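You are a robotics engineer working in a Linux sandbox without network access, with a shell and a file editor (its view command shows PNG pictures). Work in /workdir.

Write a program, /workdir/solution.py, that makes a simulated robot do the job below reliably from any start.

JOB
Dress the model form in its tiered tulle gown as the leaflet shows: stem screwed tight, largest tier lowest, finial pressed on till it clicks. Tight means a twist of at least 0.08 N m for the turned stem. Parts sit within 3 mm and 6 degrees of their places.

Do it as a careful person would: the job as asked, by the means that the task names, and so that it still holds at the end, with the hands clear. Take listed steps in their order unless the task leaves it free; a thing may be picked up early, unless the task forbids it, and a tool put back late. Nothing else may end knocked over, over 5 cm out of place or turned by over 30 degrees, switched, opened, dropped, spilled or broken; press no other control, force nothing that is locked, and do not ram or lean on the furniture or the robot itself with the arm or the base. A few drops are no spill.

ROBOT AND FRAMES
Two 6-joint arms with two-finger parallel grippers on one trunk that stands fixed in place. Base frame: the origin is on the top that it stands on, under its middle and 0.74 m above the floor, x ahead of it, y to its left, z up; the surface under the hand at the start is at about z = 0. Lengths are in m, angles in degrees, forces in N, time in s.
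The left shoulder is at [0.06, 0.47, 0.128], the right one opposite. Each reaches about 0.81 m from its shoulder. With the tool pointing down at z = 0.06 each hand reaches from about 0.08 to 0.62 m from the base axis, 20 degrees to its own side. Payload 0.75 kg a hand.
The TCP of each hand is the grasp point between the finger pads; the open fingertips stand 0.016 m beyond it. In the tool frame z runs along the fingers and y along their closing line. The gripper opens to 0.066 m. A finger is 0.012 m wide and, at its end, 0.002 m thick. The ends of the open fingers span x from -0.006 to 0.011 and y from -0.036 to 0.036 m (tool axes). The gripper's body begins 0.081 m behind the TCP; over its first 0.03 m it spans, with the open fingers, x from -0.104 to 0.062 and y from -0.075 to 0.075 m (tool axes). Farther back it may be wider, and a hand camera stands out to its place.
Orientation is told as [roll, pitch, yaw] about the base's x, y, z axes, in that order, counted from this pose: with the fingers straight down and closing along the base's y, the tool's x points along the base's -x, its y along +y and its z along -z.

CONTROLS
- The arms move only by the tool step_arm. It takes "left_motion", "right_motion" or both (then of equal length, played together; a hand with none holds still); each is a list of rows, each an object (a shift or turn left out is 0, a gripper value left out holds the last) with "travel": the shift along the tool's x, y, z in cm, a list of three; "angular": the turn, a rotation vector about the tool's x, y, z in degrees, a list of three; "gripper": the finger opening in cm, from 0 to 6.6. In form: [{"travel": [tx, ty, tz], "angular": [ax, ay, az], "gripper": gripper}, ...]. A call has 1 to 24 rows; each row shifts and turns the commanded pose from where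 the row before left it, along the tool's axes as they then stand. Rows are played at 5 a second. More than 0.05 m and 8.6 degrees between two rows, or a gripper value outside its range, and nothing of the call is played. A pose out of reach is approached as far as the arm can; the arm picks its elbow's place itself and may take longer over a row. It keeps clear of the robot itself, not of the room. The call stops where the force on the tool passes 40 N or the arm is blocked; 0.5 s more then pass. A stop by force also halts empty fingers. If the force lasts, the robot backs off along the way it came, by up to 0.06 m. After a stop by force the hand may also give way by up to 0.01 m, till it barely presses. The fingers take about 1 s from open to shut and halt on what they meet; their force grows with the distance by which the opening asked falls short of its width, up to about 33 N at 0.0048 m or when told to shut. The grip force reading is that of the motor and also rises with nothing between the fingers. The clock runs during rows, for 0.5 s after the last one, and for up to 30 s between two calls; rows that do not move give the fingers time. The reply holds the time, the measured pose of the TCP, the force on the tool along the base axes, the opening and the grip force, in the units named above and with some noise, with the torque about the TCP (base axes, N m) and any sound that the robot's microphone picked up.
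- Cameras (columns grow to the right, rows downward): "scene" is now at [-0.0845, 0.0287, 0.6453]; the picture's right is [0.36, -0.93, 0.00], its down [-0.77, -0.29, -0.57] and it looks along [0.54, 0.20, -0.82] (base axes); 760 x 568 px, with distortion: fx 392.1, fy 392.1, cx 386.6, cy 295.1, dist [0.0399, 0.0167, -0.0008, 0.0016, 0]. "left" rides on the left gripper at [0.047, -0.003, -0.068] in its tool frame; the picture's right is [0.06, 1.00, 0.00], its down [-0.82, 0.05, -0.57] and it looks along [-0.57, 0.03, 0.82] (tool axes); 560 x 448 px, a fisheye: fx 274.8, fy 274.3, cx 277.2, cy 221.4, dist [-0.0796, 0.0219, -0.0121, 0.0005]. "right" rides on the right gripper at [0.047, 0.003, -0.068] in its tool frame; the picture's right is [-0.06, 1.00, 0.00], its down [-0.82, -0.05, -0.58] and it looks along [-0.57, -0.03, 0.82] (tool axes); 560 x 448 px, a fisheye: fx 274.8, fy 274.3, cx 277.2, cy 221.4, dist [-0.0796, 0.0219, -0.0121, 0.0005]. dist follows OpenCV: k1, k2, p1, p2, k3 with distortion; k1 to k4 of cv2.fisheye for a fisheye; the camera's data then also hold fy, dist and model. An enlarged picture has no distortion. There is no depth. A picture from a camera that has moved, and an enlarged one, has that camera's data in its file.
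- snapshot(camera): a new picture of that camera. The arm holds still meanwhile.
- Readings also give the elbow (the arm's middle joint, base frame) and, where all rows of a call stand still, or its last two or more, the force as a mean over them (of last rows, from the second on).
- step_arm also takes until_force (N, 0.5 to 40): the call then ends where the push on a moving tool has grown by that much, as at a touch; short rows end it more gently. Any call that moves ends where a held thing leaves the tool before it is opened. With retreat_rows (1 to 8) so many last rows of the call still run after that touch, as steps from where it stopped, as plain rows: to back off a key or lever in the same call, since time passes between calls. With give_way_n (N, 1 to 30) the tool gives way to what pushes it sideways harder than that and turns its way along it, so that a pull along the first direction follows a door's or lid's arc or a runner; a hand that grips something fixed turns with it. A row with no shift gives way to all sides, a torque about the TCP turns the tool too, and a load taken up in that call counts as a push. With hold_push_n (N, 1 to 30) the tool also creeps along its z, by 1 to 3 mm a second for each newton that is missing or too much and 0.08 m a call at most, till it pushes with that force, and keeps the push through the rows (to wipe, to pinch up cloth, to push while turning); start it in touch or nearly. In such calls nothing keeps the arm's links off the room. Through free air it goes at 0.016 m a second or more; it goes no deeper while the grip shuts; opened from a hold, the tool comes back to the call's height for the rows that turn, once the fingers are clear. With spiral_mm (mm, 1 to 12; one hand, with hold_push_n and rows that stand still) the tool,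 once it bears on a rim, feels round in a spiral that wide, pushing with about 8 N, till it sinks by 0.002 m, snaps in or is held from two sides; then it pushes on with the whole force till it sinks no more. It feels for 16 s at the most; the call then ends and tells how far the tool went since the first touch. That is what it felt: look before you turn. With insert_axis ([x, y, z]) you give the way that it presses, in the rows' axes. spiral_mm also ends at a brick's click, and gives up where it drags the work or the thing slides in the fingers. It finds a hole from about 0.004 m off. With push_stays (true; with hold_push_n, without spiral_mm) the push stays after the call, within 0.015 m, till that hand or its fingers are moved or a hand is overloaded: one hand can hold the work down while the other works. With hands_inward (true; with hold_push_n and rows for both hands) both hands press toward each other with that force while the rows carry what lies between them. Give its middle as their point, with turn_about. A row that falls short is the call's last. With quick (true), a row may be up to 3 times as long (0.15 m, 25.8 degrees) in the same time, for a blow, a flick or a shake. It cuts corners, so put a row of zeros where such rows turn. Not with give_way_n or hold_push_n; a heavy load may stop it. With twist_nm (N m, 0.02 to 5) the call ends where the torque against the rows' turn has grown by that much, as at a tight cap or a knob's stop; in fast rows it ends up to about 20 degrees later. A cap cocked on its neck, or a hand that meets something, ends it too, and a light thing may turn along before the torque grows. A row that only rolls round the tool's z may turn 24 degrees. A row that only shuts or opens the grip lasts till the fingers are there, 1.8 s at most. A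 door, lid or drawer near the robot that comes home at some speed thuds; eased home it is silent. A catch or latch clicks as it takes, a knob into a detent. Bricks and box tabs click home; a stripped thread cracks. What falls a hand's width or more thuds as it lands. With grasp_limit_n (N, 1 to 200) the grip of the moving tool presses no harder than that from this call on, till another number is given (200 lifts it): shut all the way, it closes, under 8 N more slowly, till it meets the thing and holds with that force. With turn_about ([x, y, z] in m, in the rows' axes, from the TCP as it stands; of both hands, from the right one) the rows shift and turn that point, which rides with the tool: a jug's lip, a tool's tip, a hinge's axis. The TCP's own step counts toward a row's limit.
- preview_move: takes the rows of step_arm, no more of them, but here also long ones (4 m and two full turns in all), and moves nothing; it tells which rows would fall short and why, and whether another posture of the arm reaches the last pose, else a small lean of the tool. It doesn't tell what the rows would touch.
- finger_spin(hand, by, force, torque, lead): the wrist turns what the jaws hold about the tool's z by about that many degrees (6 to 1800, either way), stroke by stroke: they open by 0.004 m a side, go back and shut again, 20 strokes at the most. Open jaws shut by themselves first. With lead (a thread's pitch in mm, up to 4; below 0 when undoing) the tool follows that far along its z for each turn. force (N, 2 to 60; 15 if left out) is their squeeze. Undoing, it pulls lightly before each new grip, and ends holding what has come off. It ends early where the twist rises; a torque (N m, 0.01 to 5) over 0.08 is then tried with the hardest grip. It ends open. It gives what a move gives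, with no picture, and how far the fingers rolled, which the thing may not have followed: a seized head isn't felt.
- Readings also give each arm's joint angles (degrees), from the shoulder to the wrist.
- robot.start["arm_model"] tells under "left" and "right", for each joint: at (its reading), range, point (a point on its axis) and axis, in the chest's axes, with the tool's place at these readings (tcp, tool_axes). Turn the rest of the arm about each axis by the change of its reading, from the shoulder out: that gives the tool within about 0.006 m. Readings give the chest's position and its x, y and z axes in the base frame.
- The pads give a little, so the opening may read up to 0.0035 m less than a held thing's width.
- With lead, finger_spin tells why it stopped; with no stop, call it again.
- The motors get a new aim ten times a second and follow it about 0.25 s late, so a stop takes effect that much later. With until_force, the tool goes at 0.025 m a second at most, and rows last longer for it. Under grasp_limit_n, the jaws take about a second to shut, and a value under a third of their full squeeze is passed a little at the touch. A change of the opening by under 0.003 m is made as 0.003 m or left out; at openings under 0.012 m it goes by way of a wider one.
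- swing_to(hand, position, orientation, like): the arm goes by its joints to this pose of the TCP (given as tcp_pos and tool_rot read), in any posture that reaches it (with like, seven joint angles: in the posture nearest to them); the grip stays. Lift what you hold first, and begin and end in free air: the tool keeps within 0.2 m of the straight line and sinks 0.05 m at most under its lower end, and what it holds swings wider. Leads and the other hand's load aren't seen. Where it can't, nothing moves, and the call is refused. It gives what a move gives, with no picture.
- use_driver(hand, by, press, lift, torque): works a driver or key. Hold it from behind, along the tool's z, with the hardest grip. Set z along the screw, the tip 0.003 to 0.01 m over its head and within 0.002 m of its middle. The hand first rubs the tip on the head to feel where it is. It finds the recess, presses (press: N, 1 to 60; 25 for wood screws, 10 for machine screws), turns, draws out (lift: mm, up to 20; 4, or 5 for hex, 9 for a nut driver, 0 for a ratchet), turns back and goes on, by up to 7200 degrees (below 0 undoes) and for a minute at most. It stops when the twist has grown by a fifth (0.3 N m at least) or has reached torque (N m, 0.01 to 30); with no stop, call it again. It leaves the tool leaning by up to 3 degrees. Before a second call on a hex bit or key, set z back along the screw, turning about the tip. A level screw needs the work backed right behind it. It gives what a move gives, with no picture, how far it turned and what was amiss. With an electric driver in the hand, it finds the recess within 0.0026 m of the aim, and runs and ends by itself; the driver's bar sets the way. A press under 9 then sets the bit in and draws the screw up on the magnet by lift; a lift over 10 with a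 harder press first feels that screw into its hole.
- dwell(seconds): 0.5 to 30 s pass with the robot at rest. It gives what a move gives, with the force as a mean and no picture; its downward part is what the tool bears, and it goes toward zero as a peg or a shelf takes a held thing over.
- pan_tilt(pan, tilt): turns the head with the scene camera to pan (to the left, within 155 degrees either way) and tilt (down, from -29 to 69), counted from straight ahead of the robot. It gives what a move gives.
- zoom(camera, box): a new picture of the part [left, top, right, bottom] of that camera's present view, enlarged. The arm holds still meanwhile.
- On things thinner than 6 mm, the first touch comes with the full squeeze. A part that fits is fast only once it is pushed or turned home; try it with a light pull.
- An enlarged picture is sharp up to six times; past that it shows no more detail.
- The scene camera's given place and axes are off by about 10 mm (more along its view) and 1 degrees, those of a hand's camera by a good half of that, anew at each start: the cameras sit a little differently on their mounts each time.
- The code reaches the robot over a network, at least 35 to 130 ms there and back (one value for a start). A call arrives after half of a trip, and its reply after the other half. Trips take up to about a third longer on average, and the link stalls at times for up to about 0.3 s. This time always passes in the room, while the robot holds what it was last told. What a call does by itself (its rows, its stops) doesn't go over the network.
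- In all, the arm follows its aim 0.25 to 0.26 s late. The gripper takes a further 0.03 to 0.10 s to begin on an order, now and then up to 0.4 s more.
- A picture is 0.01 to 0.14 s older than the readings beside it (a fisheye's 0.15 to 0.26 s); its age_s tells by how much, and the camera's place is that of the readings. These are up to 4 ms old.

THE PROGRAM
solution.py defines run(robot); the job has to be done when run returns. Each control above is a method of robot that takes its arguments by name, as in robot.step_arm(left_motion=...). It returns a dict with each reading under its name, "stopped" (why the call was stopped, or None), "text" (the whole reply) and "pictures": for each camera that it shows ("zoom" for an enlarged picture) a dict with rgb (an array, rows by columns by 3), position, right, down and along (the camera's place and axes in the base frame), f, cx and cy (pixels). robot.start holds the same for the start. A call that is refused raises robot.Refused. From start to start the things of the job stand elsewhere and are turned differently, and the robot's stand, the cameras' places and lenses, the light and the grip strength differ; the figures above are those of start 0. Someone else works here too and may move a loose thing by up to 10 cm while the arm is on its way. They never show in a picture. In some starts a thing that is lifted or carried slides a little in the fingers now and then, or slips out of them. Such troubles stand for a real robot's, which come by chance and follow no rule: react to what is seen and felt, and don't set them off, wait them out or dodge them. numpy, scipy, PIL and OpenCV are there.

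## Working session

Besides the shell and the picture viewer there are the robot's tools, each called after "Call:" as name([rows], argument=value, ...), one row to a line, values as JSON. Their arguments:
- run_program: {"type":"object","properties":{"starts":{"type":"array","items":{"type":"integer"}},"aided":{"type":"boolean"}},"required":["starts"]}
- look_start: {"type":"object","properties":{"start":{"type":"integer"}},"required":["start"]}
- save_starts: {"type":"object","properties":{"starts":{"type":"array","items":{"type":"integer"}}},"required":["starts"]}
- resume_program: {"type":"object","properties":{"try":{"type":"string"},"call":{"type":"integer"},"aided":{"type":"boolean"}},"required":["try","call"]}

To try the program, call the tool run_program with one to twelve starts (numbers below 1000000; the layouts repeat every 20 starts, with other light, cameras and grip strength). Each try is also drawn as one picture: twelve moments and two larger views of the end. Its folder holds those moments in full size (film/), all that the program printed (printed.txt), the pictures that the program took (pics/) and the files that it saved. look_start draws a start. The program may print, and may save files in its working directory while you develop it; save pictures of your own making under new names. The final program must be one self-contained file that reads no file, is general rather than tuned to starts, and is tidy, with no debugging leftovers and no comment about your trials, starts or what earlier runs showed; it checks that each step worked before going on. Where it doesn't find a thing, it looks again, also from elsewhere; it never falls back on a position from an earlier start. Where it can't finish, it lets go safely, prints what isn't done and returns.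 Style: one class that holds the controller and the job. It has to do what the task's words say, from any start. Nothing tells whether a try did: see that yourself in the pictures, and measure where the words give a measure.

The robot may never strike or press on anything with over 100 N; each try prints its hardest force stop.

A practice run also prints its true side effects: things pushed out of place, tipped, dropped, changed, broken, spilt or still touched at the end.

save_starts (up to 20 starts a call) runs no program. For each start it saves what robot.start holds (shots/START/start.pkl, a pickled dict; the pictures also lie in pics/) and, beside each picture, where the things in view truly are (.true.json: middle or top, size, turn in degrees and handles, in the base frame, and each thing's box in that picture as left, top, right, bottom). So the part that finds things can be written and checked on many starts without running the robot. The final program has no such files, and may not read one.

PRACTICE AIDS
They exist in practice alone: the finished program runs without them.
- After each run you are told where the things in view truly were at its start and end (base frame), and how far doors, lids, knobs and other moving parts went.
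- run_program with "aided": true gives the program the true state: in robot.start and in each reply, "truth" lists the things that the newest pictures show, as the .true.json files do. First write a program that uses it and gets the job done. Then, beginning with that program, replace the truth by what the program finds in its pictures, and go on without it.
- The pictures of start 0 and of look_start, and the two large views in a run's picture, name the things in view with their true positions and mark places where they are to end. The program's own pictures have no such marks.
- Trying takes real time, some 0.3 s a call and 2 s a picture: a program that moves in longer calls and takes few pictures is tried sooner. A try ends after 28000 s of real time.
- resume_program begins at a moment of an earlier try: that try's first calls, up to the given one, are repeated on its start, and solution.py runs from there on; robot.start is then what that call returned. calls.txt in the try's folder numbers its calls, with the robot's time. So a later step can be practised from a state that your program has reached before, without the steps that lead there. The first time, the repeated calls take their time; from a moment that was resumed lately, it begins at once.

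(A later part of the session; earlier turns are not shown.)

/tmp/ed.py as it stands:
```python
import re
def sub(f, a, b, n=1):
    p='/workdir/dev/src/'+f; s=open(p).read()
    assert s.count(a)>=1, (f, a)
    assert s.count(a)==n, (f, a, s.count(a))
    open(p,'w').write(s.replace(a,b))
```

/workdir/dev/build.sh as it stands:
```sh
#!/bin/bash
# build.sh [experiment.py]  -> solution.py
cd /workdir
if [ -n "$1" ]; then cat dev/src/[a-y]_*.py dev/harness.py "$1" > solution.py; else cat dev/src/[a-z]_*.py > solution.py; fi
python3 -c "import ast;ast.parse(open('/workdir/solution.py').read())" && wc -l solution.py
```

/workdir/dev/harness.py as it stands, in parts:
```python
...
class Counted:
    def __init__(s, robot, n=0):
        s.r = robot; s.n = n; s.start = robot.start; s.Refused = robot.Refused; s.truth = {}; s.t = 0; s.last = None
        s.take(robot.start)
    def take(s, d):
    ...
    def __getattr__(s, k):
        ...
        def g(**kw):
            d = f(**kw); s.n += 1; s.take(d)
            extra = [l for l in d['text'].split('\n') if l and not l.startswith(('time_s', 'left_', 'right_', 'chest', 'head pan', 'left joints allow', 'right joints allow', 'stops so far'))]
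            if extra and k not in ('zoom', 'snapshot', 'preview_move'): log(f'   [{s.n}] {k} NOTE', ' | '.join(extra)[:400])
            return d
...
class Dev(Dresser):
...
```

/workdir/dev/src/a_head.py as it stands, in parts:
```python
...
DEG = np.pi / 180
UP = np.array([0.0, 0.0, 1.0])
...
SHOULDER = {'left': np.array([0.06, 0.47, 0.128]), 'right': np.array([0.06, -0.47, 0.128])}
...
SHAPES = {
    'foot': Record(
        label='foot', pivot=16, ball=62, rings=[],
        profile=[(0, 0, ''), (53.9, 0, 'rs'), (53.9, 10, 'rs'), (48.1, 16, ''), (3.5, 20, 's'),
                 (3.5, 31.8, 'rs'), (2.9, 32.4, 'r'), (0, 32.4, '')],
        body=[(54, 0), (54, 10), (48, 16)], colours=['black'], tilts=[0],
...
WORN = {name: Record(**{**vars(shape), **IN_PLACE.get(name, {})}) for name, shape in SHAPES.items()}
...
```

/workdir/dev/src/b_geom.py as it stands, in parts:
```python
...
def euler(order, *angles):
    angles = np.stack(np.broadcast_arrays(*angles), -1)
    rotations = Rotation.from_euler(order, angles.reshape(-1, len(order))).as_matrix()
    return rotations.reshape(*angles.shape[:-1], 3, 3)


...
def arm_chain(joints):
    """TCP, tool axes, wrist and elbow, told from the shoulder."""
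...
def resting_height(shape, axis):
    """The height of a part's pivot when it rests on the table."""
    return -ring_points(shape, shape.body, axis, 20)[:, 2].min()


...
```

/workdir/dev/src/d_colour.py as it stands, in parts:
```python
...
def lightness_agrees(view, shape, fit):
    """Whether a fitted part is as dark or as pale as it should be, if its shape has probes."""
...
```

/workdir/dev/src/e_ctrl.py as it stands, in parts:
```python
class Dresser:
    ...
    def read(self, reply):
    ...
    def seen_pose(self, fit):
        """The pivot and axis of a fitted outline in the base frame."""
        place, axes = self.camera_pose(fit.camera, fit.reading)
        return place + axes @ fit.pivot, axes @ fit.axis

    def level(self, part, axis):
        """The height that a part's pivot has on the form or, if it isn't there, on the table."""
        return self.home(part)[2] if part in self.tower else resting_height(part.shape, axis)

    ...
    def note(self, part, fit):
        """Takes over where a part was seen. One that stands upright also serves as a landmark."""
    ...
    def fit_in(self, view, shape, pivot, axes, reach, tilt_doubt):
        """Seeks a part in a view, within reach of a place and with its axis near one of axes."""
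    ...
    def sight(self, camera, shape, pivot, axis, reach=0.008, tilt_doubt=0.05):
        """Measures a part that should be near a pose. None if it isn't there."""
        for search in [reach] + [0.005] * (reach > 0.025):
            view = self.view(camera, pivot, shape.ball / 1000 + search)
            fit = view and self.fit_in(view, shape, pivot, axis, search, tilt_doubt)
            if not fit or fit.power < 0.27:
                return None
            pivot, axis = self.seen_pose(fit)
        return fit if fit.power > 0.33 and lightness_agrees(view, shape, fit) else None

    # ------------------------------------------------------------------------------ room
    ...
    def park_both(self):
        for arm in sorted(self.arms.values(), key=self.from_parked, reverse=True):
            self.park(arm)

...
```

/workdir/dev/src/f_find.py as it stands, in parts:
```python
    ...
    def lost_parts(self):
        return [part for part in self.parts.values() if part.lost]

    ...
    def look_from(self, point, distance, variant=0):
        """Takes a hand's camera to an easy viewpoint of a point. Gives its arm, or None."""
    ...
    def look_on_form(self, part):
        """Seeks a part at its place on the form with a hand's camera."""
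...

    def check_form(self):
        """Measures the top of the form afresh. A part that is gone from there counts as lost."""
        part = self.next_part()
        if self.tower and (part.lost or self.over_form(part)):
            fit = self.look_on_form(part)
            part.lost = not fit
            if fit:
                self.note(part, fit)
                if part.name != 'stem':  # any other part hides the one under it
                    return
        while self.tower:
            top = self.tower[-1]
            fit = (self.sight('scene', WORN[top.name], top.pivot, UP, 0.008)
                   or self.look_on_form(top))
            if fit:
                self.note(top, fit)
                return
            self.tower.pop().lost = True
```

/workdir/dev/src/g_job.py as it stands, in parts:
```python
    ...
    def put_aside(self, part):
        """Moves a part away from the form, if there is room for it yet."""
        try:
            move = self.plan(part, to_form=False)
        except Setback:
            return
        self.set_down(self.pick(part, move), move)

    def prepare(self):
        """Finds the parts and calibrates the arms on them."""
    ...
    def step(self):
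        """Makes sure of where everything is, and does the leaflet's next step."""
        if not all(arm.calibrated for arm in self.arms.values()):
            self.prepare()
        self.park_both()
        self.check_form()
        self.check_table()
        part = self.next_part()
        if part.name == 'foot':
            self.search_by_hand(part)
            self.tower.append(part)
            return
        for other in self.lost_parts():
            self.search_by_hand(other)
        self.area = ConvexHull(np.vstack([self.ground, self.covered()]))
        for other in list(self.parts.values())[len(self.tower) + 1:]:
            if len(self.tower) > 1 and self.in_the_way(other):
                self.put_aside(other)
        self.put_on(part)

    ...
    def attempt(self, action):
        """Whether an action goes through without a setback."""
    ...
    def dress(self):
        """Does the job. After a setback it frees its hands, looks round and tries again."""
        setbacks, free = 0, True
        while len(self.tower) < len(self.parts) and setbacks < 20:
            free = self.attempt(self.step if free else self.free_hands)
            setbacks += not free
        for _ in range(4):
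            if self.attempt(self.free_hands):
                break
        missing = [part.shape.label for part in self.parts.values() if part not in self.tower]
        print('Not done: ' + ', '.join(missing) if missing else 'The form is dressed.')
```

View /workdir/runs/062_start305/film.png

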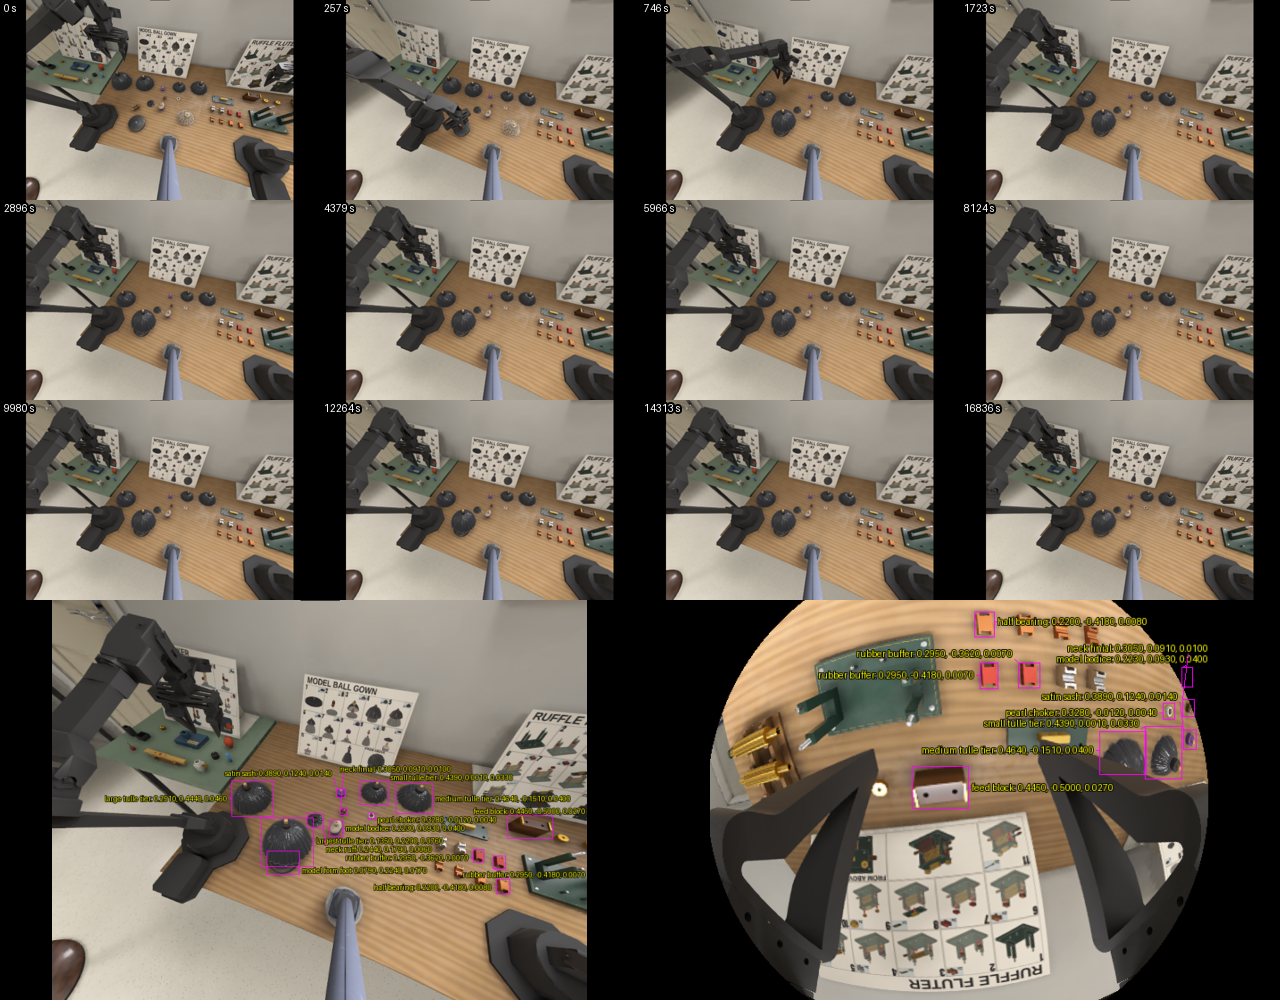

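```bash
cd /workdir; for s in 310 311 300; do echo == $s; n=$(grep -n FORCED runs/062_start$s/dev.log | tail -1 | cut -d: -f1); sed -n "$n,+22p" runs/062_start$s/dev.log | cut -c1-150; done
python3 - <<'E'
import cv2,glob,numpy as np,re
ims=[]
for s in (310,311):
    L=open(f'/workdir/runs/062_start{s}/dev.log').read()
    n=int(re.findall(r'\[(\d+) t=\d+\] FORCED',L)[-1])
    fs=[f for f in sorted(glob.glob(f'/workdir/runs/062_start{s}/fits/*.jpg')) if n<int(f.split('/')[-1][:4])<n+30 and 'survey' not in f][:3]
    print(fs)
    ims.append(np.hstack([cv2.resize(cv2.imread(f),(420,336)) for f in fs]))
cv2.imwrite('/tmp/a.png',np.vstack(ims))
E
```

```text
== 310
[372 t=351] FORCED cage row 12 tcp [304.2 102.2 263.9] form [308.2  99.8  80. ]
[373 t=354] PRINT Setback: forced drop of cage
[378 t=362] CHECKPOINT cage
[380 t=366]   fit left cage r20 pw 0.31 at [318.9  94.8  69.7] mv [ 10.8  -5.1 -10.3] tilt 2.9 dt 2.9
[382 t=368]   fit left cage r20 pw 0.26 at [299.8 101.8  53.4] mv [ -8.3   2.  -26.6] tilt 5.5 dt 5.5
[383 t=368]   fit scene stem r8 pw 0.30 at [306.9  92.9  49.1] mv [-1.2 -6.9  2.6] tilt 1.8 dt 1.8
[385 t=370]   fit left stem r20 pw 0.42 at [308.   99.9  46.6] mv [-0.1  0.1  0.6] tilt 0.8 dt 0.8
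[400 t=387]   guesses cage 0 [(13, [597.0, 296.0, 68.0])]
[401 t=387]   fit right cage r4 pw 0.11 at [601.  296.6  68.1] mv [ 3.7  0.1 -0.2] tilt 1.9 dt 1.8
[411 t=399]   guesses cage 0 [(6, [553.0, 265.0, 92.0])]
[412 t=399]   fit right cage r4 pw 0.20 at [554.5 264.9  91.1] mv [ 1.4 -0.3 -0.6] tilt 0.5 dt 0.5
[427 t=425]   guesses cage 0 [(8, [606.0, 337.0, 55.0])]
[428 t=425]   fit left cage r4 pw 0.28 at [613.4 339.4  56.5] mv [7.  2.2 1.3] tilt 3.9 dt 4.0
[433 t=436]   guesses cage 0 [(5, [305.0, 192.0, 38.0])]
[434 t=436]   fit right cage r4 pw 0.28 at [303.3 194.7  37. ] mv [-1.5  2.3 -0.7] tilt 3.1 dt 3.0
[437 t=444]   guesses cage 0 [(12, [307.0, 47.0, 71.0]), (10, [300.0, 56.0, 77.0])]
[438 t=444]   fit left cage r4 pw 0.22 at [315.2  39.3  68.7] mv [ 7.9 -7.8 -2.3] tilt 2.2 dt 1.9
[475 t=506]   guesses cage 0 [(3, [555.0, 145.0, 61.0])]
[476 t=506]   fit right cage r4 pw 0.25 at [554.1 147.3  61.3] mv [-1.3  2.5  0.2] tilt 0.6 dt 0.5
[487 t=521] PRINT Setback: the hoop cage is nowhere to be seen
[490 t=526] CHECKPOINT cage
[492 t=529]   fit left cage r20 pw 0.30 at [318.6  94.7  70.5] mv [10.5 -5.2 -9.5] tilt 2.3 dt 2.3
[494 t=531]   fit left cage r20 pw 0.27 at [298.1 103.8  57.6] mv [-10.    4.  -22.4] tilt 3.6 dt 3.6
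== 311
[308 t=353] FORCED small row 7 tcp [242.9 200.9 154.5] form [327.9 117.9 170. ]
[309 t=354] PRINT Setback: forced drop of small
[314 t=362] CHECKPOINT cage
[315 t=362]   fit scene stem r8 pw 0.32 at [333.9 114.1  51.2] mv [ 6.  -3.8  4.7] tilt 1.0 dt 1.0
[317 t=366]   fit left stem r20 pw 0.30 at [316.1  88.   22.2] mv [-11.8 -29.9 -23.8] tilt 4.7 dt 4.7
[319 t=368]   fit left stem r20 pw 0.36 at [335.4 106.   24.9] mv [  7.5 -11.9 -21.1] tilt 10.8 dt 10.8
[320 t=368]   fit scene foot r8 pw 0.36 at [326.9 117.5  20.5] mv [ 0.3 -1.3  4.4] tilt 2.2 dt 2.2
[328 t=372]   guesses small 0 [(7, [308.0, 108.0, 68.0])]
[329 t=372]   fit scene small r4 pw 0.30 at [303.5 107.9  73.2] mv [-4.3 -0.3  4.7] tilt 2.2 dt 2.2
[331 t=379]   guesses stem 90 [(9, [183.0, 62.0, 22.0]), (6, [182.0, 58.0, 10.0])]
[331 t=379]   guesses small 0 [(39, [321.0, 115.0, 76.0])]
[332 t=379]   fit left stem r4 pw 0.17 at [180.5  60.1  17.7] mv [-2.5 -1.8 -4.8] tilt 74.3 dt 5.3
[333 t=379]   fit left small r4 pw 0.22 at [324.3 113.2  71.4] mv [ 3.2 -2.1 -4.2] tilt 4.6 dt 4.4
[344 t=402]   guesses small 0 [(7, [315.0, 194.0, 41.0])]
[345 t=402]   fit right small r4 pw 0.16 at [316.7 210.   33.6] mv [ 1.5 15.9 -7.7] tilt 3.4 dt 3.4
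[349 t=408]   guesses stem 90 [(13, [333.0, 132.0, 29.0]), (11, [337.0, 126.0, 26.0])]
[350 t=408]   fit right stem r4 pw 0.18 at [332.4 133.9  28.4] mv [-0.2  2.2 -0.3] tilt 95.9 dt 1.9
[354 t=416]   guesses small 0 [(4, [314.0, 176.0, 49.0]), (3, [379.0, 211.0, 49.0])]
[355 t=416]   fit right small r4 pw 0.14 at [309.7 177.3  53.5] mv [-4.6  1.4  4.8] tilt 2.5 dt 2.4
[358 t=426]   guesses small 0 [(14, [332.0, 108.0, 61.0])]
[359 t=426]   fit left small r4 pw 0.31 at [333.  107.6  61.8] mv [ 0.5 -0.4  0.5] tilt 2.0 dt 1.9
[361 t=429]   guesses stem 90 [(10, [214.0, -284.0, 10.0]), (10, [226.0, -303.0, 13.0])]
[361 t=429]   guesses stem 0 [(7, [213.0, -281.0, 29.0])]
== 300
[514 t=572] FORCED medium row 7 tcp [294.3 107.2 242.9] form [295.8 105.4 148. ]
[515 t=574] PRINT Setback: forced drop of medium
[520 t=582] CHECKPOINT medium
[522 t=586]   fit left medium r20 pw 0.58 at [295.8 104.7 125.4] mv [  0.   -0.7 -22.6] tilt 0.5 dt 0.5
[524 t=588]   fit left medium r20 pw 0.72 at [295.3 105.5 126.2] mv [ -0.4   0.1 -21.8] tilt 0.3 dt 0.3
[525 t=588]   fit scene large r8 pw 0.58 at [295.  105.  126.9] mv [-0.8 -0.4  0.9] tilt 0.3 dt 0.3
[528 t=592]   fit scene small r4 pw 0.60 at [451.7  65.6  51. ] mv [-0.  -0.1  0. ] tilt 0.0 dt 0.0
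[529 t=592]   fit scene choker r4 pw 0.66 at [135.4  63.4  -3.1] mv [ 2.5  0.4 -7.1] tilt 0.4 dt 0.4
[551 t=621]   guesses medium 0 [(5, [410.0, -36.0, 38.0])]
[552 t=621]   fit left medium r4 pw 0.16 at [410.2 -33.5  40.7] mv [0.6 2.2 2.2] tilt 2.1 dt 2.0
[572 t=654]   guesses medium 0 [(5, [483.0, -81.0, 51.0])]
[573 t=654]   fit left medium r4 pw 0.12 at [476.1 -72.4  57. ] mv [-7.1  8.6  6. ] tilt 4.0 dt 3.8
[575 t=659]   guesses medium 0 [(5, [10.0, -22.0, 65.0])]
[576 t=659]   fit left medium r4 pw 0.16 at [  5.  -28.6  62.3] mv [-5.  -6.6 -2.8] tilt 1.7 dt 1.5
[579 t=667]   guesses medium 0 [(10, [423.0, 2.0, 78.0])]
[580 t=667]   fit right medium r4 pw 0.19 at [426.7   1.8  71.4] mv [ 3.3 -0.1 -6.2] tilt 1.7 dt 1.7
[598 t=700]   guesses medium 0 [(7, [442.0, 52.0, 57.0])]
[599 t=700]   fit right medium r4 pw 0.67 at [451.1  65.6  51.7] mv [ 9.3 13.7 -5. ] tilt 0.1 dt 0.2
[604 t=700] MOVE medium left from [451.  66.  52.] FORM [296. 105. 148.] lean 10.0 10.0  
[607 t=708]   fit left large r12 pw 0.62 at [295.5 105.1 126.6] mv [-0.3 -0.1  0.6] tilt 0.2 dt 0.2
[609 t=712]   fit left medium r15 pw 0.54 at [451.9  65.4  51. ] mv [ 0.8 -0.1 -0.7] tilt 0.1 dt 0.1
[614 t=718]   fit left medium r8 pw 0.60 at [450.9  65.5  79.2] mv [-1.3 -0.6  0.1] tilt 0.5 dt 0.2
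[614 t=718] picked load [-0.7 -0.2 12.1] F [ 0.24 -0.59 -2.11] w 31.3 ff 18.6
['/workdir/runs/062_start310/fits/0380_left_cage.jpg', '/workdir/runs/062_start310/fits/0382_left_cage.jpg', '/workdir/runs/062_start310/fits/0383_scene_stem.jpg']
['/workdir/runs/062_start311/fits/0315_scene_stem.jpg', '/workdir/runs/062_start311/fits/0317_left_stem.jpg', '/workdir/runs/062_start311/fits/0319_left_stem.jpg']
```

View /tmp/a.png

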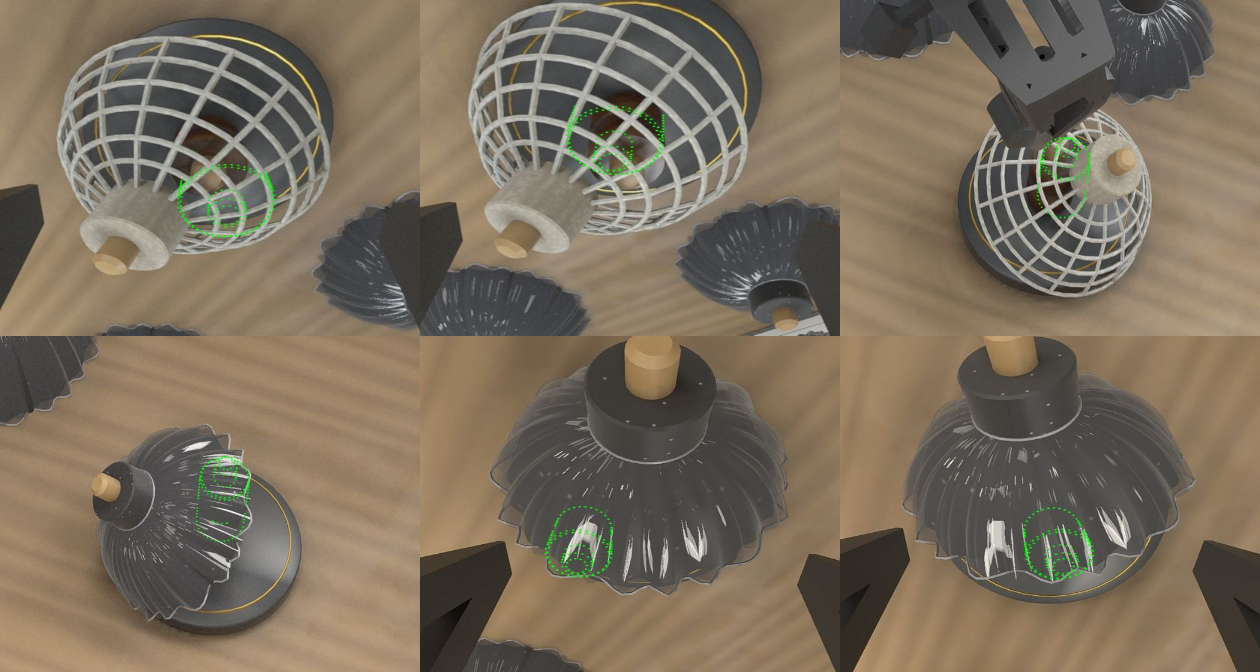

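```bash
cd /workdir; cat > /tmp/h.py <<'E'
import sys,glob,re,numpy as np
sys.path.insert(0,'/workdir/dev')
exec(open('/workdir/dev/src/a_head.py').read()+open('/workdir/dev/src/b_geom.py').read())
rows=[]
for d in sorted(glob.glob('/workdir/runs/0[3-6]*_*')):
    try: L=open(d+'/dev.log').read().split('\n'); M=np.loadtxt(d+'/moves.txt')
    except Exception: continue
    if '052_start180' in d or '056_' in d: continue
    part=None
    for l in L:
        m=re.match(r'\[(\d+) t=\d+\] MOVE (\w+) (\w+) from \[(.*?)\] (\w+) \[(.*?)\]',l)
        if m: part,side,a,kind,b=m[2],m[3],np.array(m[4].split(),float),m[5],np.array(m[6].split(),float)
        m=re.match(r'\[(\d+) t=\d+\] PRINT.*held thing left',l)
        if m and part:
            r=M[(M[:,0]>int(m[1]))&(M[:,1]==(side=='left'))]
            if len(r):
                t=(arm_chain(r[0,4:10])[0]+SHOULDER[side])*1000
                rows.append((part,int(t[2]-15-SHAPES[part].grip),int(np.hypot(*(t-a)[:2])),int(np.hypot(*(t-b)[:2])),kind,d[-12:]))
for r in sorted(rows): print(*r)
E
python3 /tmp/h.py | column -t | head -60
```

```text
bash: column: command not found
Exception ignored on flushing sys.stdout:
BrokenPipeError: [Errno 32] Broken pipe
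```

```bash
cd /workdir; echo "part bottom-height from-pick to-goal"; python3 /tmp/h.py | head -60
```

```text
part bottom-height from-pick to-goal
bodice -33 6 159 to 047_start152
bodice 99 9 382 FORM 046_start133
bodice 203 33 181 FORM 052_start186
bodice 204 115 400 FORM 046_start133
cage 113 61 143 FORM 044_start123
choker 157 6 198 FORM 045_start129
choker 232 306 11 to 052_start182
choker 236 221 7 to 044_start129
choker 247 182 22 FORM 059_start194
choker 259 25 161 FORM /040_start80
choker 336 112 101 FORM 044_start123
finial 26 7 37 to 044_start124
finial 28 25 23 to 049_start164
finial 32 305 8 to 047_start151
finial 180 9 254 FORM 059_start190
finial 240 43 223 FORM 052_start185
finial 249 28 244 FORM 057_start180
finial 256 32 228 FORM 048_start154
finial 263 33 284 FORM 041_start110
largest 22 18 384 FORM /040_start80
medium 66 106 123 to 048_start162
medium 166 9 264 FORM /034_start66
ruff 204 10 278 FORM 052_start179
sash 170 164 221 FORM /040_start92
sash 197 55 160 FORM 045_start129
sash 216 164 113 FORM /038_start78
small 155 28 259 FORM 044_start122
small 177 9 205 FORM 059_start187
small 181 88 200 FORM 048_start162
stem 9 8 141 to /040_start98
stem 12 10 43 to /040_start98
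stem 20 278 16 FORM /034_start63
stem 65 97 67 FORM 062_start300
stem 68 27 60 to 049_start168
stem 250 166 136 FORM 048_start192
stem 252 155 155 to 044_start128
stem 266 50 44 to 048_start154
```

```bash
cd /workdir; python3 - <<'E'
exec(open('/tmp/ed.py').read())
sub('g_job.py','''        """Does the job. After a setback it frees its hands, looks round and tries again."""
        setbacks, free = 0, True
        while len(self.tower) < len(self.parts) and setbacks < 20:
            free = self.attempt(self.step if free else self.free_hands)
            setbacks += not free
''','''        """Does the job. After a setback it frees its hands, looks round and tries again, but only
        so often without getting any further."""
        most, stalled, free = 0, 0, True
        while len(self.tower) < len(self.parts) and stalled < 24:
            free = self.attempt(self.step if free else self.free_hands)
            stalled = 0 if len(self.tower) > most else stalled + 1
            most = max(most, len(self.tower))
''')
sub('e_ctrl.py','''        return fit if fit.power > 0.33 and lightness_agrees(view, shape, fit) else None
''','''        if (shape.mouth and camera != 'scene' and self.arms[camera].calibrated
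                and pivot[2] < resting_height(shape, axis) - 0.007):
            return None  # the tiers have the same hub, and this one is a smaller tier's
        return fit if fit.power > 0.33 and lightness_agrees(view, shape, fit) else None
''')
sub('f_find.py','''    def check_form(self):
''','''    def askew(self, part, fit):
        """Whether a sighting shows a skirt (the cage or a tier) that is tilted."""
        return bool(fit and part.shape.mouth) and self.seen_pose(fit)[1][2] < np.cos(4 * DEG)

    def right_skirt(self, part):
        """Stands a lost skirt on the table, if it leans on something at the form or by its path."""
        if not (self.tower and part.shape.mouth):
            return
        axes = euler('ZY', np.arange(24) * 45 * DEG, np.repeat([10, 24, 38], 8) * DEG)[..., 2]
        for spot in (self.tower[-1].pivot + 0.03 * UP, np.r_[part.pivot[:2], self.level(part, UP)]):
            self.park_both()
            view = self.view('scene', spot, 0.12)
            fit = view and self.fit_in(view, part.shape, spot, axes, 0.08, 0.2)
            if self.askew(part, fit) and fit.power > 0.33:
                pivot, axis = self.seen_pose(fit)
                arm = self.look_from(pivot, 0.08)
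                fit = arm and self.sight(arm.side, part.shape, pivot, axis, 0.03, 0.2)
                if self.askew(part, fit) and fit.power > 0.45:
                    part.pivot, part.axis = self.seen_pose(fit)
                    part.fit, part.mark, part.lost = fit, None, False
                    self.put_aside(part)
                    return

    def check_form(self):
''')
sub('f_find.py','''            fit = (self.sight('scene', WORN[top.name], top.pivot, UP, 0.008)
                   or self.look_on_form(top))
            if fit:
                self.note(top, fit)
                return
            self.tower.pop().lost = True
''','''            fit = self.sight('scene', WORN[top.name], top.pivot, UP, 0.008)
            if not fit or self.askew(top, fit):
                fit = self.look_on_form(top)
            if fit and not self.askew(top, fit):
                self.note(top, fit)
                return
            self.tower.pop().lost = True
            self.right_skirt(top)
''')
sub('g_job.py','''            self.prepare()
        self.park_both()
''','''            self.prepare()
        for part in self.lost_parts():
            self.right_skirt(part)
        self.park_both()
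''')
f='/workdir/dev/harness.py'; s=open(f).read()
s=s.replace("s.t = 0; s.last = None\n","s.t = 0; s.last = None; s.cap = n + 2500; s.t0 = time.time()\n").replace("            d = f(**kw); s.n += 1;","            if s.n > s.cap or time.time() - s.t0 > 1800: raise RuntimeError('harness cap')\n            d = f(**kw); s.n += 1;")
open(f,'w').write(s)
E
cat > dev/r3.py <<'E'
STATES = {}
for s, n in ((310, 378), (311, 314), (305, 578), (300, 520)): STATES[s] = f'/workdir/runs/062_start{s}/states/{n}.pkl'
@guard
def run(robot):
    s = int(os.getcwd().split('start')[-1][:3]) if 'start' in os.getcwd() else int(open('/workdir/dev/which.txt').read())
    D = Dev(robot, STATES[s]); n = len(D.tower); D.robot.cap = D.robot.n + 450
    for _ in range(7):
        if not D.attempt(D.step): D.attempt(D.free_hands)
        if len(D.tower) > n: break
E
echo 310 > dev/which.txt; dev/build.sh dev/r3.py
cd runs; cat 05[2-9]_*/dev.log | grep -E "fit (scene|left|right) (cage|largest|large|medium|small) r(8|10) " | grep -E "scene.* r8|r10" | awk '{c=($4=="scene")?"scene":"hand"; for(i=1;i<=NF;i++) if($i=="tilt") t=$(i+1); h[c" "int(t)]++} END{for(k in h) print k, h[k]}' | sort
```

```text
1960 solution.py
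hand 0 130
scene 0 123
scene 1 6
scene 2 2
```

Call:
resume_program(try="062_start310", call=378)

```text
start 310: the program ran to its end; ended at 437 s after 61 calls; force stops 0; side effects: none; picture: runs/063_start310/film.png
truly, at the start (base frame, m): model form foot middle [0.3, 0.095, 0.017], turned -90.0 degrees; hoop cage middle [0.184, -0.12, 0.038], turned 45.0 degrees; largest tulle tier middle [0.407, 0.466, 0.056], turned 72.0 degrees; large tulle tier middle [0.44, 0.255, 0.046], turned 90.0 degrees; medium tulle tier middle [0.385, -0.106, 0.04], turned -101.0 degrees; small tulle tier middle [0.445, 0.079, 0.033], turned 34.0 degrees; satin sash middle [0.159, 0.009, 0.014], turned 179.0 degrees; model bodice middle [0.201, 0.265, 0.04], turned 164.0 degrees; neck ruff middle [0.293, 0.27, 0.006], turned -167.0 degrees; pearl choker middle [0.163, 0.155, 0.004], turned 90.0 degrees; turned stem middle [0.104, 0.083, 0.014], turned 177.0 degrees; neck finial middle [0.183, 0.323, 0.01], turned -37.0 degrees; feed block middle [0.445, -0.5, 0.027], turned -90.0 degrees; rubber buffer middle [0.295, -0.418, 0.007], turned -90.0 degrees; thumb nut middle [0.445, -0.595, 0.008], turned 90.0 degrees; fluter yoke middle [0.39, -0.325, 0.014], turned -90.0 degrees
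truly, at the end (base frame, m): model form foot middle [0.301, 0.094, 0.017], turned -90.0 degrees; hoop cage middle [0.3, 0.094, 0.058], turned 84.0 degrees; largest tulle tier middle [0.407, 0.466, 0.056], turned 72.0 degrees; large tulle tier middle [0.44, 0.255, 0.046], turned 90.0 degrees; medium tulle tier middle [0.385, -0.106, 0.04], turned -101.0 degrees; small tulle tier middle [0.445, 0.079, 0.033], turned 34.0 degrees; satin sash middle [0.159, 0.009, 0.014], turned 179.0 degrees; model bodice middle [0.201, 0.265, 0.04], turned 164.0 degrees; neck ruff middle [0.293, 0.27, 0.006], turned -167.0 degrees; pearl choker middle [0.163, 0.155, 0.004], turned 90.0 degrees; turned stem middle [0.301, 0.094, 0.046], turned 155.0 degrees; neck finial middle [0.183, 0.323, 0.01], turned -37.0 degrees; rubber buffer middle [0.295, -0.418, 0.007], turned -90.0 degrees; feed block middle [0.445, -0.5, 0.027], turned -90.0 degrees; half bearing middle [0.22, -0.418, 0.008], turned -90.0 degrees; rubber buffer middle [0.295, -0.362, 0.007], turned -90.0 degrees
```

```bash
cd /workdir; cut -c1-170 runs/063_start310/dev.log; echo 311 > dev/which.txt
```

```text
[379 t=363] CHECKPOINT cage
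[380 t=363]   fit scene cage r80 pw 0.51 at [301.7  65.9  78.1] mv [ -6.4 -33.9   1.7] tilt 25.5 dt 7.8
[382 t=368]   fit left cage r30 pw 0.61 at [298.6  65.6  81.8] mv [-3.1 -0.3  3.7] tilt 25.8 dt 4.7
[383 t=368]   fit left cage r5 pw 0.60 at [298.5  65.8  81.8] mv [-0.1  0.2  0. ] tilt 25.9 dt 0.2
[385 t=368] MOVE cage right from [298.  66.  82.] to [ 185. -135.   60.] lean 26.0 -0.0  
[388 t=377]   fit right cage r15 pw 0.52 at [298.2  66.2  81.8] mv [-0.3  0.4 -0. ] tilt 25.7 dt 0.3
[394 t=384]    settle 0.8 z 75.8 0.5,0.9,0.1:2 0.5,-1.0,-4.0:1 -0.7,1.3,0.1:-2 -0.3,1.5,4.5:-0 0.1,-0.4,1.2:1
[397 t=388]   fit right cage r8 pw 0.50 at [299.2  66.3 108.9] mv [ 0.9 -0.2  0.8] tilt 26.5 dt 0.9
[397 t=388] picked load [-0.7  0.  15.3] F [ 0.22 -0.09 -2.01] w 30.4 ff 18.7
[399 t=391]   fit right cage r8 pw 0.50 at [ 184.2 -132.8   88.8] mv [ 0.6  0.2 -0.7] tilt 0.7 dt 0.8
[404 t=396]   fit right cage r15 pw 0.50 at [ 184.8 -134.9   59.7] mv [-0.1  0.1 -0.1] tilt 0.0 dt 0.0
[406 t=400]   fit scene stem r8 pw 0.63 at [304.   98.8  52.7] mv [-4.2 -1.1  6.3] tilt 0.7 dt 0.7
[411 t=400] MOVE cage left from [ 185. -135.   60.] FORM [308. 100.  80.] lean 20.0 20.0  
[413 t=405]   fit left stem r12 pw 0.62 at [307.8 100.1  47.6] mv [-0.3  0.4  1.3] tilt 0.6 dt 0.6
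[415 t=408]   fit left cage r15 pw 0.57 at [ 185.  -135.6   58.4] mv [ 0.6 -0.9 -1.6] tilt 0.3 dt 0.3
[421 t=415]   fit left cage r8 pw 0.68 at [ 184.5 -135.9   86. ] mv [-0.4 -1.  -0.5] tilt 0.2 dt 0.4
[421 t=415] picked load [-3.1 -0.6 12.6] F [ 0.05 -0.09 -2.1 ] w 31.2 ff 18.8
[423 t=418]   fit left cage r8 pw 0.63 at [308.6 100.9 162.4] mv [-0.4  0.6 -0.3] tilt 0.5 dt 0.2
[436 t=434] LOWER cage left -0.6 -0.1,0.8,52.4:1.2 0.3,-0.2,32.7:1.5 0.1,-0.2,22.3:0.9 -1.7,-0.1,15.2:0.7 1.8,1.8,13.9:-0.0 1.1,-0.9,13.2:0.3 -0.2,-1.1,13.0:-0.6 -0.8,-0.
[439 t=437]   fit left cage r10 pw 0.57 at [308.4  99.4  79.6] mv [ 0.2 -0.5 -0.4] tilt 0.2 dt 0.2
[439 t=437] DONE cage [308.3  99.4  79.8] None
```

Call:
resume_program(try="062_start311", call=314)

```text
start 311: the program ran to its end; ended at 433 s after 63 calls; force stops 0; side effects: none; picture: runs/064_start311/film.png
truly, at the start (base frame, m): model form foot middle [0.325, 0.122, 0.017], turned -13.0 degrees; hoop cage middle [0.151, -0.024, 0.038], turned 10.0 degrees; largest tulle tier middle [0.419, 0.504, 0.056], turned 79.0 degrees; large tulle tier middle [0.434, 0.31, 0.046], turned 91.0 degrees; medium tulle tier middle [0.345, -0.077, 0.04], turned -86.0 degrees; small tulle tier middle [0.459, 0.12, 0.033], turned 88.0 degrees; satin sash middle [0.192, 0.148, 0.014], turned 37.0 degrees; model bodice middle [0.309, 0.333, 0.04], turned -107.0 degrees; neck ruff middle [0.167, 0.375, 0.006], turned -179.0 degrees; pearl choker middle [0.236, 0.342, 0.004], turned -79.0 degrees; turned stem middle [0.168, 0.227, 0.014], turned -6.0 degrees; neck finial middle [0.17, 0.074, 0.01], turned -167.0 degrees; feed block middle [0.445, -0.45, 0.027], turned -90.0 degrees; thumb nut middle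 [0.445, -0.545, 0.008], turned 90.0 degrees; thumb nut middle [0.445, -0.61, 0.008], turned 90.0 degrees; rubber buffer middle [0.295, -0.368, 0.007], turned -90.0 degrees
truly, at the end (base frame, m): model form foot middle [0.327, 0.121, 0.017], turned -14.0 degrees; hoop cage middle [0.327, 0.121, 0.058], turned 20.0 degrees; largest tulle tier middle [0.419, 0.504, 0.056], turned 79.0 degrees; large tulle tier middle [0.434, 0.31, 0.046], turned 91.0 degrees; medium tulle tier middle [0.345, -0.077, 0.04], turned -86.0 degrees; small tulle tier middle [0.291, 0.441, 0.033], turned 129.0 degrees; satin sash middle [0.192, 0.148, 0.014], turned 37.0 degrees; model bodice middle [0.309, 0.333, 0.04], turned -107.0 degrees; neck ruff middle [0.167, 0.375, 0.006], turned -179.0 degrees; pearl choker middle [0.236, 0.342, 0.004], turned -79.0 degrees; turned stem middle [0.327, 0.121, 0.046], turned -43.0 degrees; neck finial middle [0.17, 0.074, 0.01], turned -167.0 degrees; feed block middle [0.445, -0.45, 0.027], turned -90.0 degrees; rubber buffer middle [0.295, -0.368, 0.007], turned -90.0 degrees; thumb nut middle [0.445, -0.545, 0.008], turned 90.0 degrees; half bearing middle [0.22, -0.368, 0.008], turned -90.0 degrees
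```

```bash
cd /workdir; cut -c1-170 runs/064_start311/dev.log | head -50; echo 305 > dev/which.txt
```

```text
[315 t=364] CHECKPOINT cage
[316 t=364]   fit scene small r80 pw 0.65 at [301.2 167.   72.4] mv [-26.7  49.1  -4.1] tilt 44.8 dt 12.7
[318 t=367]   fit left small r30 pw 0.55 at [301.9 167.1  71.5] mv [ 0.7  0.1 -0.9] tilt 44.6 dt 0.6
[319 t=367]   fit left small r5 pw 0.60 at [301.8 167.2  71.8] mv [-0.1  0.1  0.3] tilt 44.8 dt 0.3
[327 t=367] MOVE small left from [302. 167.  72.] to [290. 435.  51.] lean 25.0 -20.0  
[329 t=371]   fit left small r15 pw 0.63 at [301.9 167.4  71.8] mv [0.1 0.1 0.1] tilt 44.5 dt 0.3
[334 t=376]   fit left small r8 pw 0.72 at [303.  167.9  93.4] mv [ 1.2  0.1 -0.1] tilt 44.8 dt 1.7
[334 t=376] picked load [-0.7  0.6 15.3] F [ 0.33  0.12 -2.61] w 30.9 ff 20.2
[336 t=381]   fit left small r8 pw 0.67 at [292.1 436.8  83.8] mv [ 0.1 -0.1 -0.3] tilt 0.9 dt 0.0
[341 t=387]   fit left small r15 pw 0.64 at [294.9 438.6  50.6] mv [ 3.9  4.2 -0.2] tilt 0.3 dt 0.3
[343 t=390]   fit scene stem r8 pw 0.64 at [323.2 116.9  53.3] mv [-4.6 -1.   6.8] tilt 0.7 dt 0.7
[344 t=390] MOVE cage left from [150. -26.  60.] FORM [328. 118.  80.] lean -0.0 -0.0  
[346 t=395]   fit left stem r12 pw 0.60 at [328.  118.2  47.9] mv [0.2 0.3 1.4] tilt 0.2 dt 0.2
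[348 t=398]   fit left cage r15 pw 0.51 at [150.6 -26.1  58.3] mv [ 0.8  0.1 -1.6] tilt 0.1 dt 0.1
[357 t=409]    settle 0.8 z 54.8 -0.9,-0.2,3.3:2 -0.9,-0.4,0.2:1 -1.1,1.5,-3.1:-1 0.5,1.0,-1.9:-1 1.2,-1.2,2.4:-1 1.2,-1.9,2.2:0 0.0,-0.5,1.9:0 -0.1,0.2,-2.0:1
[360 t=412]   fit left cage r8 pw 0.55 at [150.3 -25.6  86.1] mv [ 0.4  0.7 -0.4] tilt 0.2 dt 0.4
[360 t=412] picked load [-0.3  0.7 13.2] F [ 0.01 -0.15 -2.25] w 30.7 ff 21.2
[362 t=415]   fit left cage r8 pw 0.54 at [329.8 118.4 163. ] mv [ 0.4 -0.2 -0.1] tilt 0.8 dt 0.4
[374 t=430] LOWER cage left -0.7 0.3,1.1,52.1:1.1 -0.3,-1.0,32.0:0.8 -0.4,0.3,21.2:1.6 -0.3,-0.1,17.5:0.8 -0.9,-1.4,14.9:1.6 -0.0,-0.5,14.4:0.7 1.5,-0.3,12.0:1.2 0.6,0.8,
[377 t=433]   fit left cage r10 pw 0.50 at [328.2 117.5  79.2] mv [-0.1 -0.5 -0.8] tilt 0.2 dt 0.2
[377 t=433] DONE cage [328.1 117.6  79.7] None
```

Call:
resume_program(try="062_start305", call=578)

```text
start 305: the program ran to its end; ended at 803 s after 311 calls; force stops 2, the hardest at 53 N; side effects: none; picture: runs/065_start305/film.png
truly, at the start (base frame, m): model form foot middle [0.079, 0.225, 0.017], turned -90.0 degrees; hoop cage middle [0.192, -0.08, 0.038], turned -75.0 degrees; largest tulle tier middle [0.38, 0.464, 0.056], turned -88.0 degrees; large tulle tier middle [0.411, 0.279, 0.046], turned 89.0 degrees; medium tulle tier middle [0.464, -0.151, 0.04], turned 177.0 degrees; small tulle tier middle [0.439, 0.001, 0.033], turned 100.0 degrees; satin sash middle [0.389, 0.124, 0.014], turned 155.0 degrees; model bodice middle [0.223, 0.093, 0.04], turned -15.0 degrees; neck ruff middle [0.244, 0.179, 0.006], turned -29.0 degrees; pearl choker middle [0.328, -0.012, 0.004], turned -69.0 degrees; turned stem middle [0.179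, 0.271, 0.014], turned -128.0 degrees; neck finial middle [0.305, 0.091, 0.01], turned 175.0 degrees; feed block middle [0.445, -0.5, 0.027], turned -90.0 degrees; rubber buffer middle [0.295, -0.418, 0.007], turned -90.0 degrees; thumb nut middle [0.445, -0.595, 0.008], turned 90.0 degrees; fluter yoke middle [0.39, -0.325, 0.014], turned -90.0 degrees
truly, at the end (base frame, m): model form foot middle [0.079, 0.224, 0.017], turned -91.0 degrees; hoop cage middle [0.079, 0.224, 0.058], turned -87.0 degrees; largest tulle tier middle [0.269, -0.098, 0.056], turned 144.0 degrees; large tulle tier middle [0.237, 0.496, 0.046], turned 114.0 degrees; medium tulle tier middle [0.464, -0.151, 0.04], turned 177.0 degrees; small tulle tier middle [0.439, 0.001, 0.033], turned 100.0 degrees; satin sash middle [0.389, 0.124, 0.014], turned 155.0 degrees; model bodice middle [0.223, 0.093, 0.04], turned -15.0 degrees; neck ruff middle [0.244, 0.179, 0.006], turned -29.0 degrees; pearl choker middle [0.335, -0.009, 0.004], turned -78.0 degrees; turned stem middle [0.079, 0.224, 0.046], turned 159.0 degrees; neck finial middle [0.305, 0.091, 0.01], turned 175.0 degrees; rubber buffer middle [0.295, -0.418, 0.007], turned -90.0 degrees; half bearing middle [0.22, -0.418, 0.008], turned -90.0 degrees; feed block middle [0.445, -0.5, 0.027], turned -90.0 degrees; rubber buffer middle [0.295, -0.362, 0.007], turned -90.0 degrees
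Setback: the left arm stopped: stopped in row 2 (left hand): the force on the tool passed its limit at 48 N (the readings are from after the stop); the commanded pose is now the measured one
Setback: the large tier does not go onto the largest tier
Setback: the large tier does not go onto the largest tier
Setback: the left arm stopped: stopped in row 17 (left hand): the held thing left the tool; the commanded pose is now the measured one
Setback: the large tier does not go onto the largest tier
Setback: the left arm stopped: stopped in row 3 (left hand): the force on the tool passed its limit at 53 N (the readings are from after the stop); the commanded pose is now the measured one
Setback: the large tier does not go onto the largest tier
Setback: the large tier does not go onto the largest tier
Setback: the large tier does not go onto the largest tier
```

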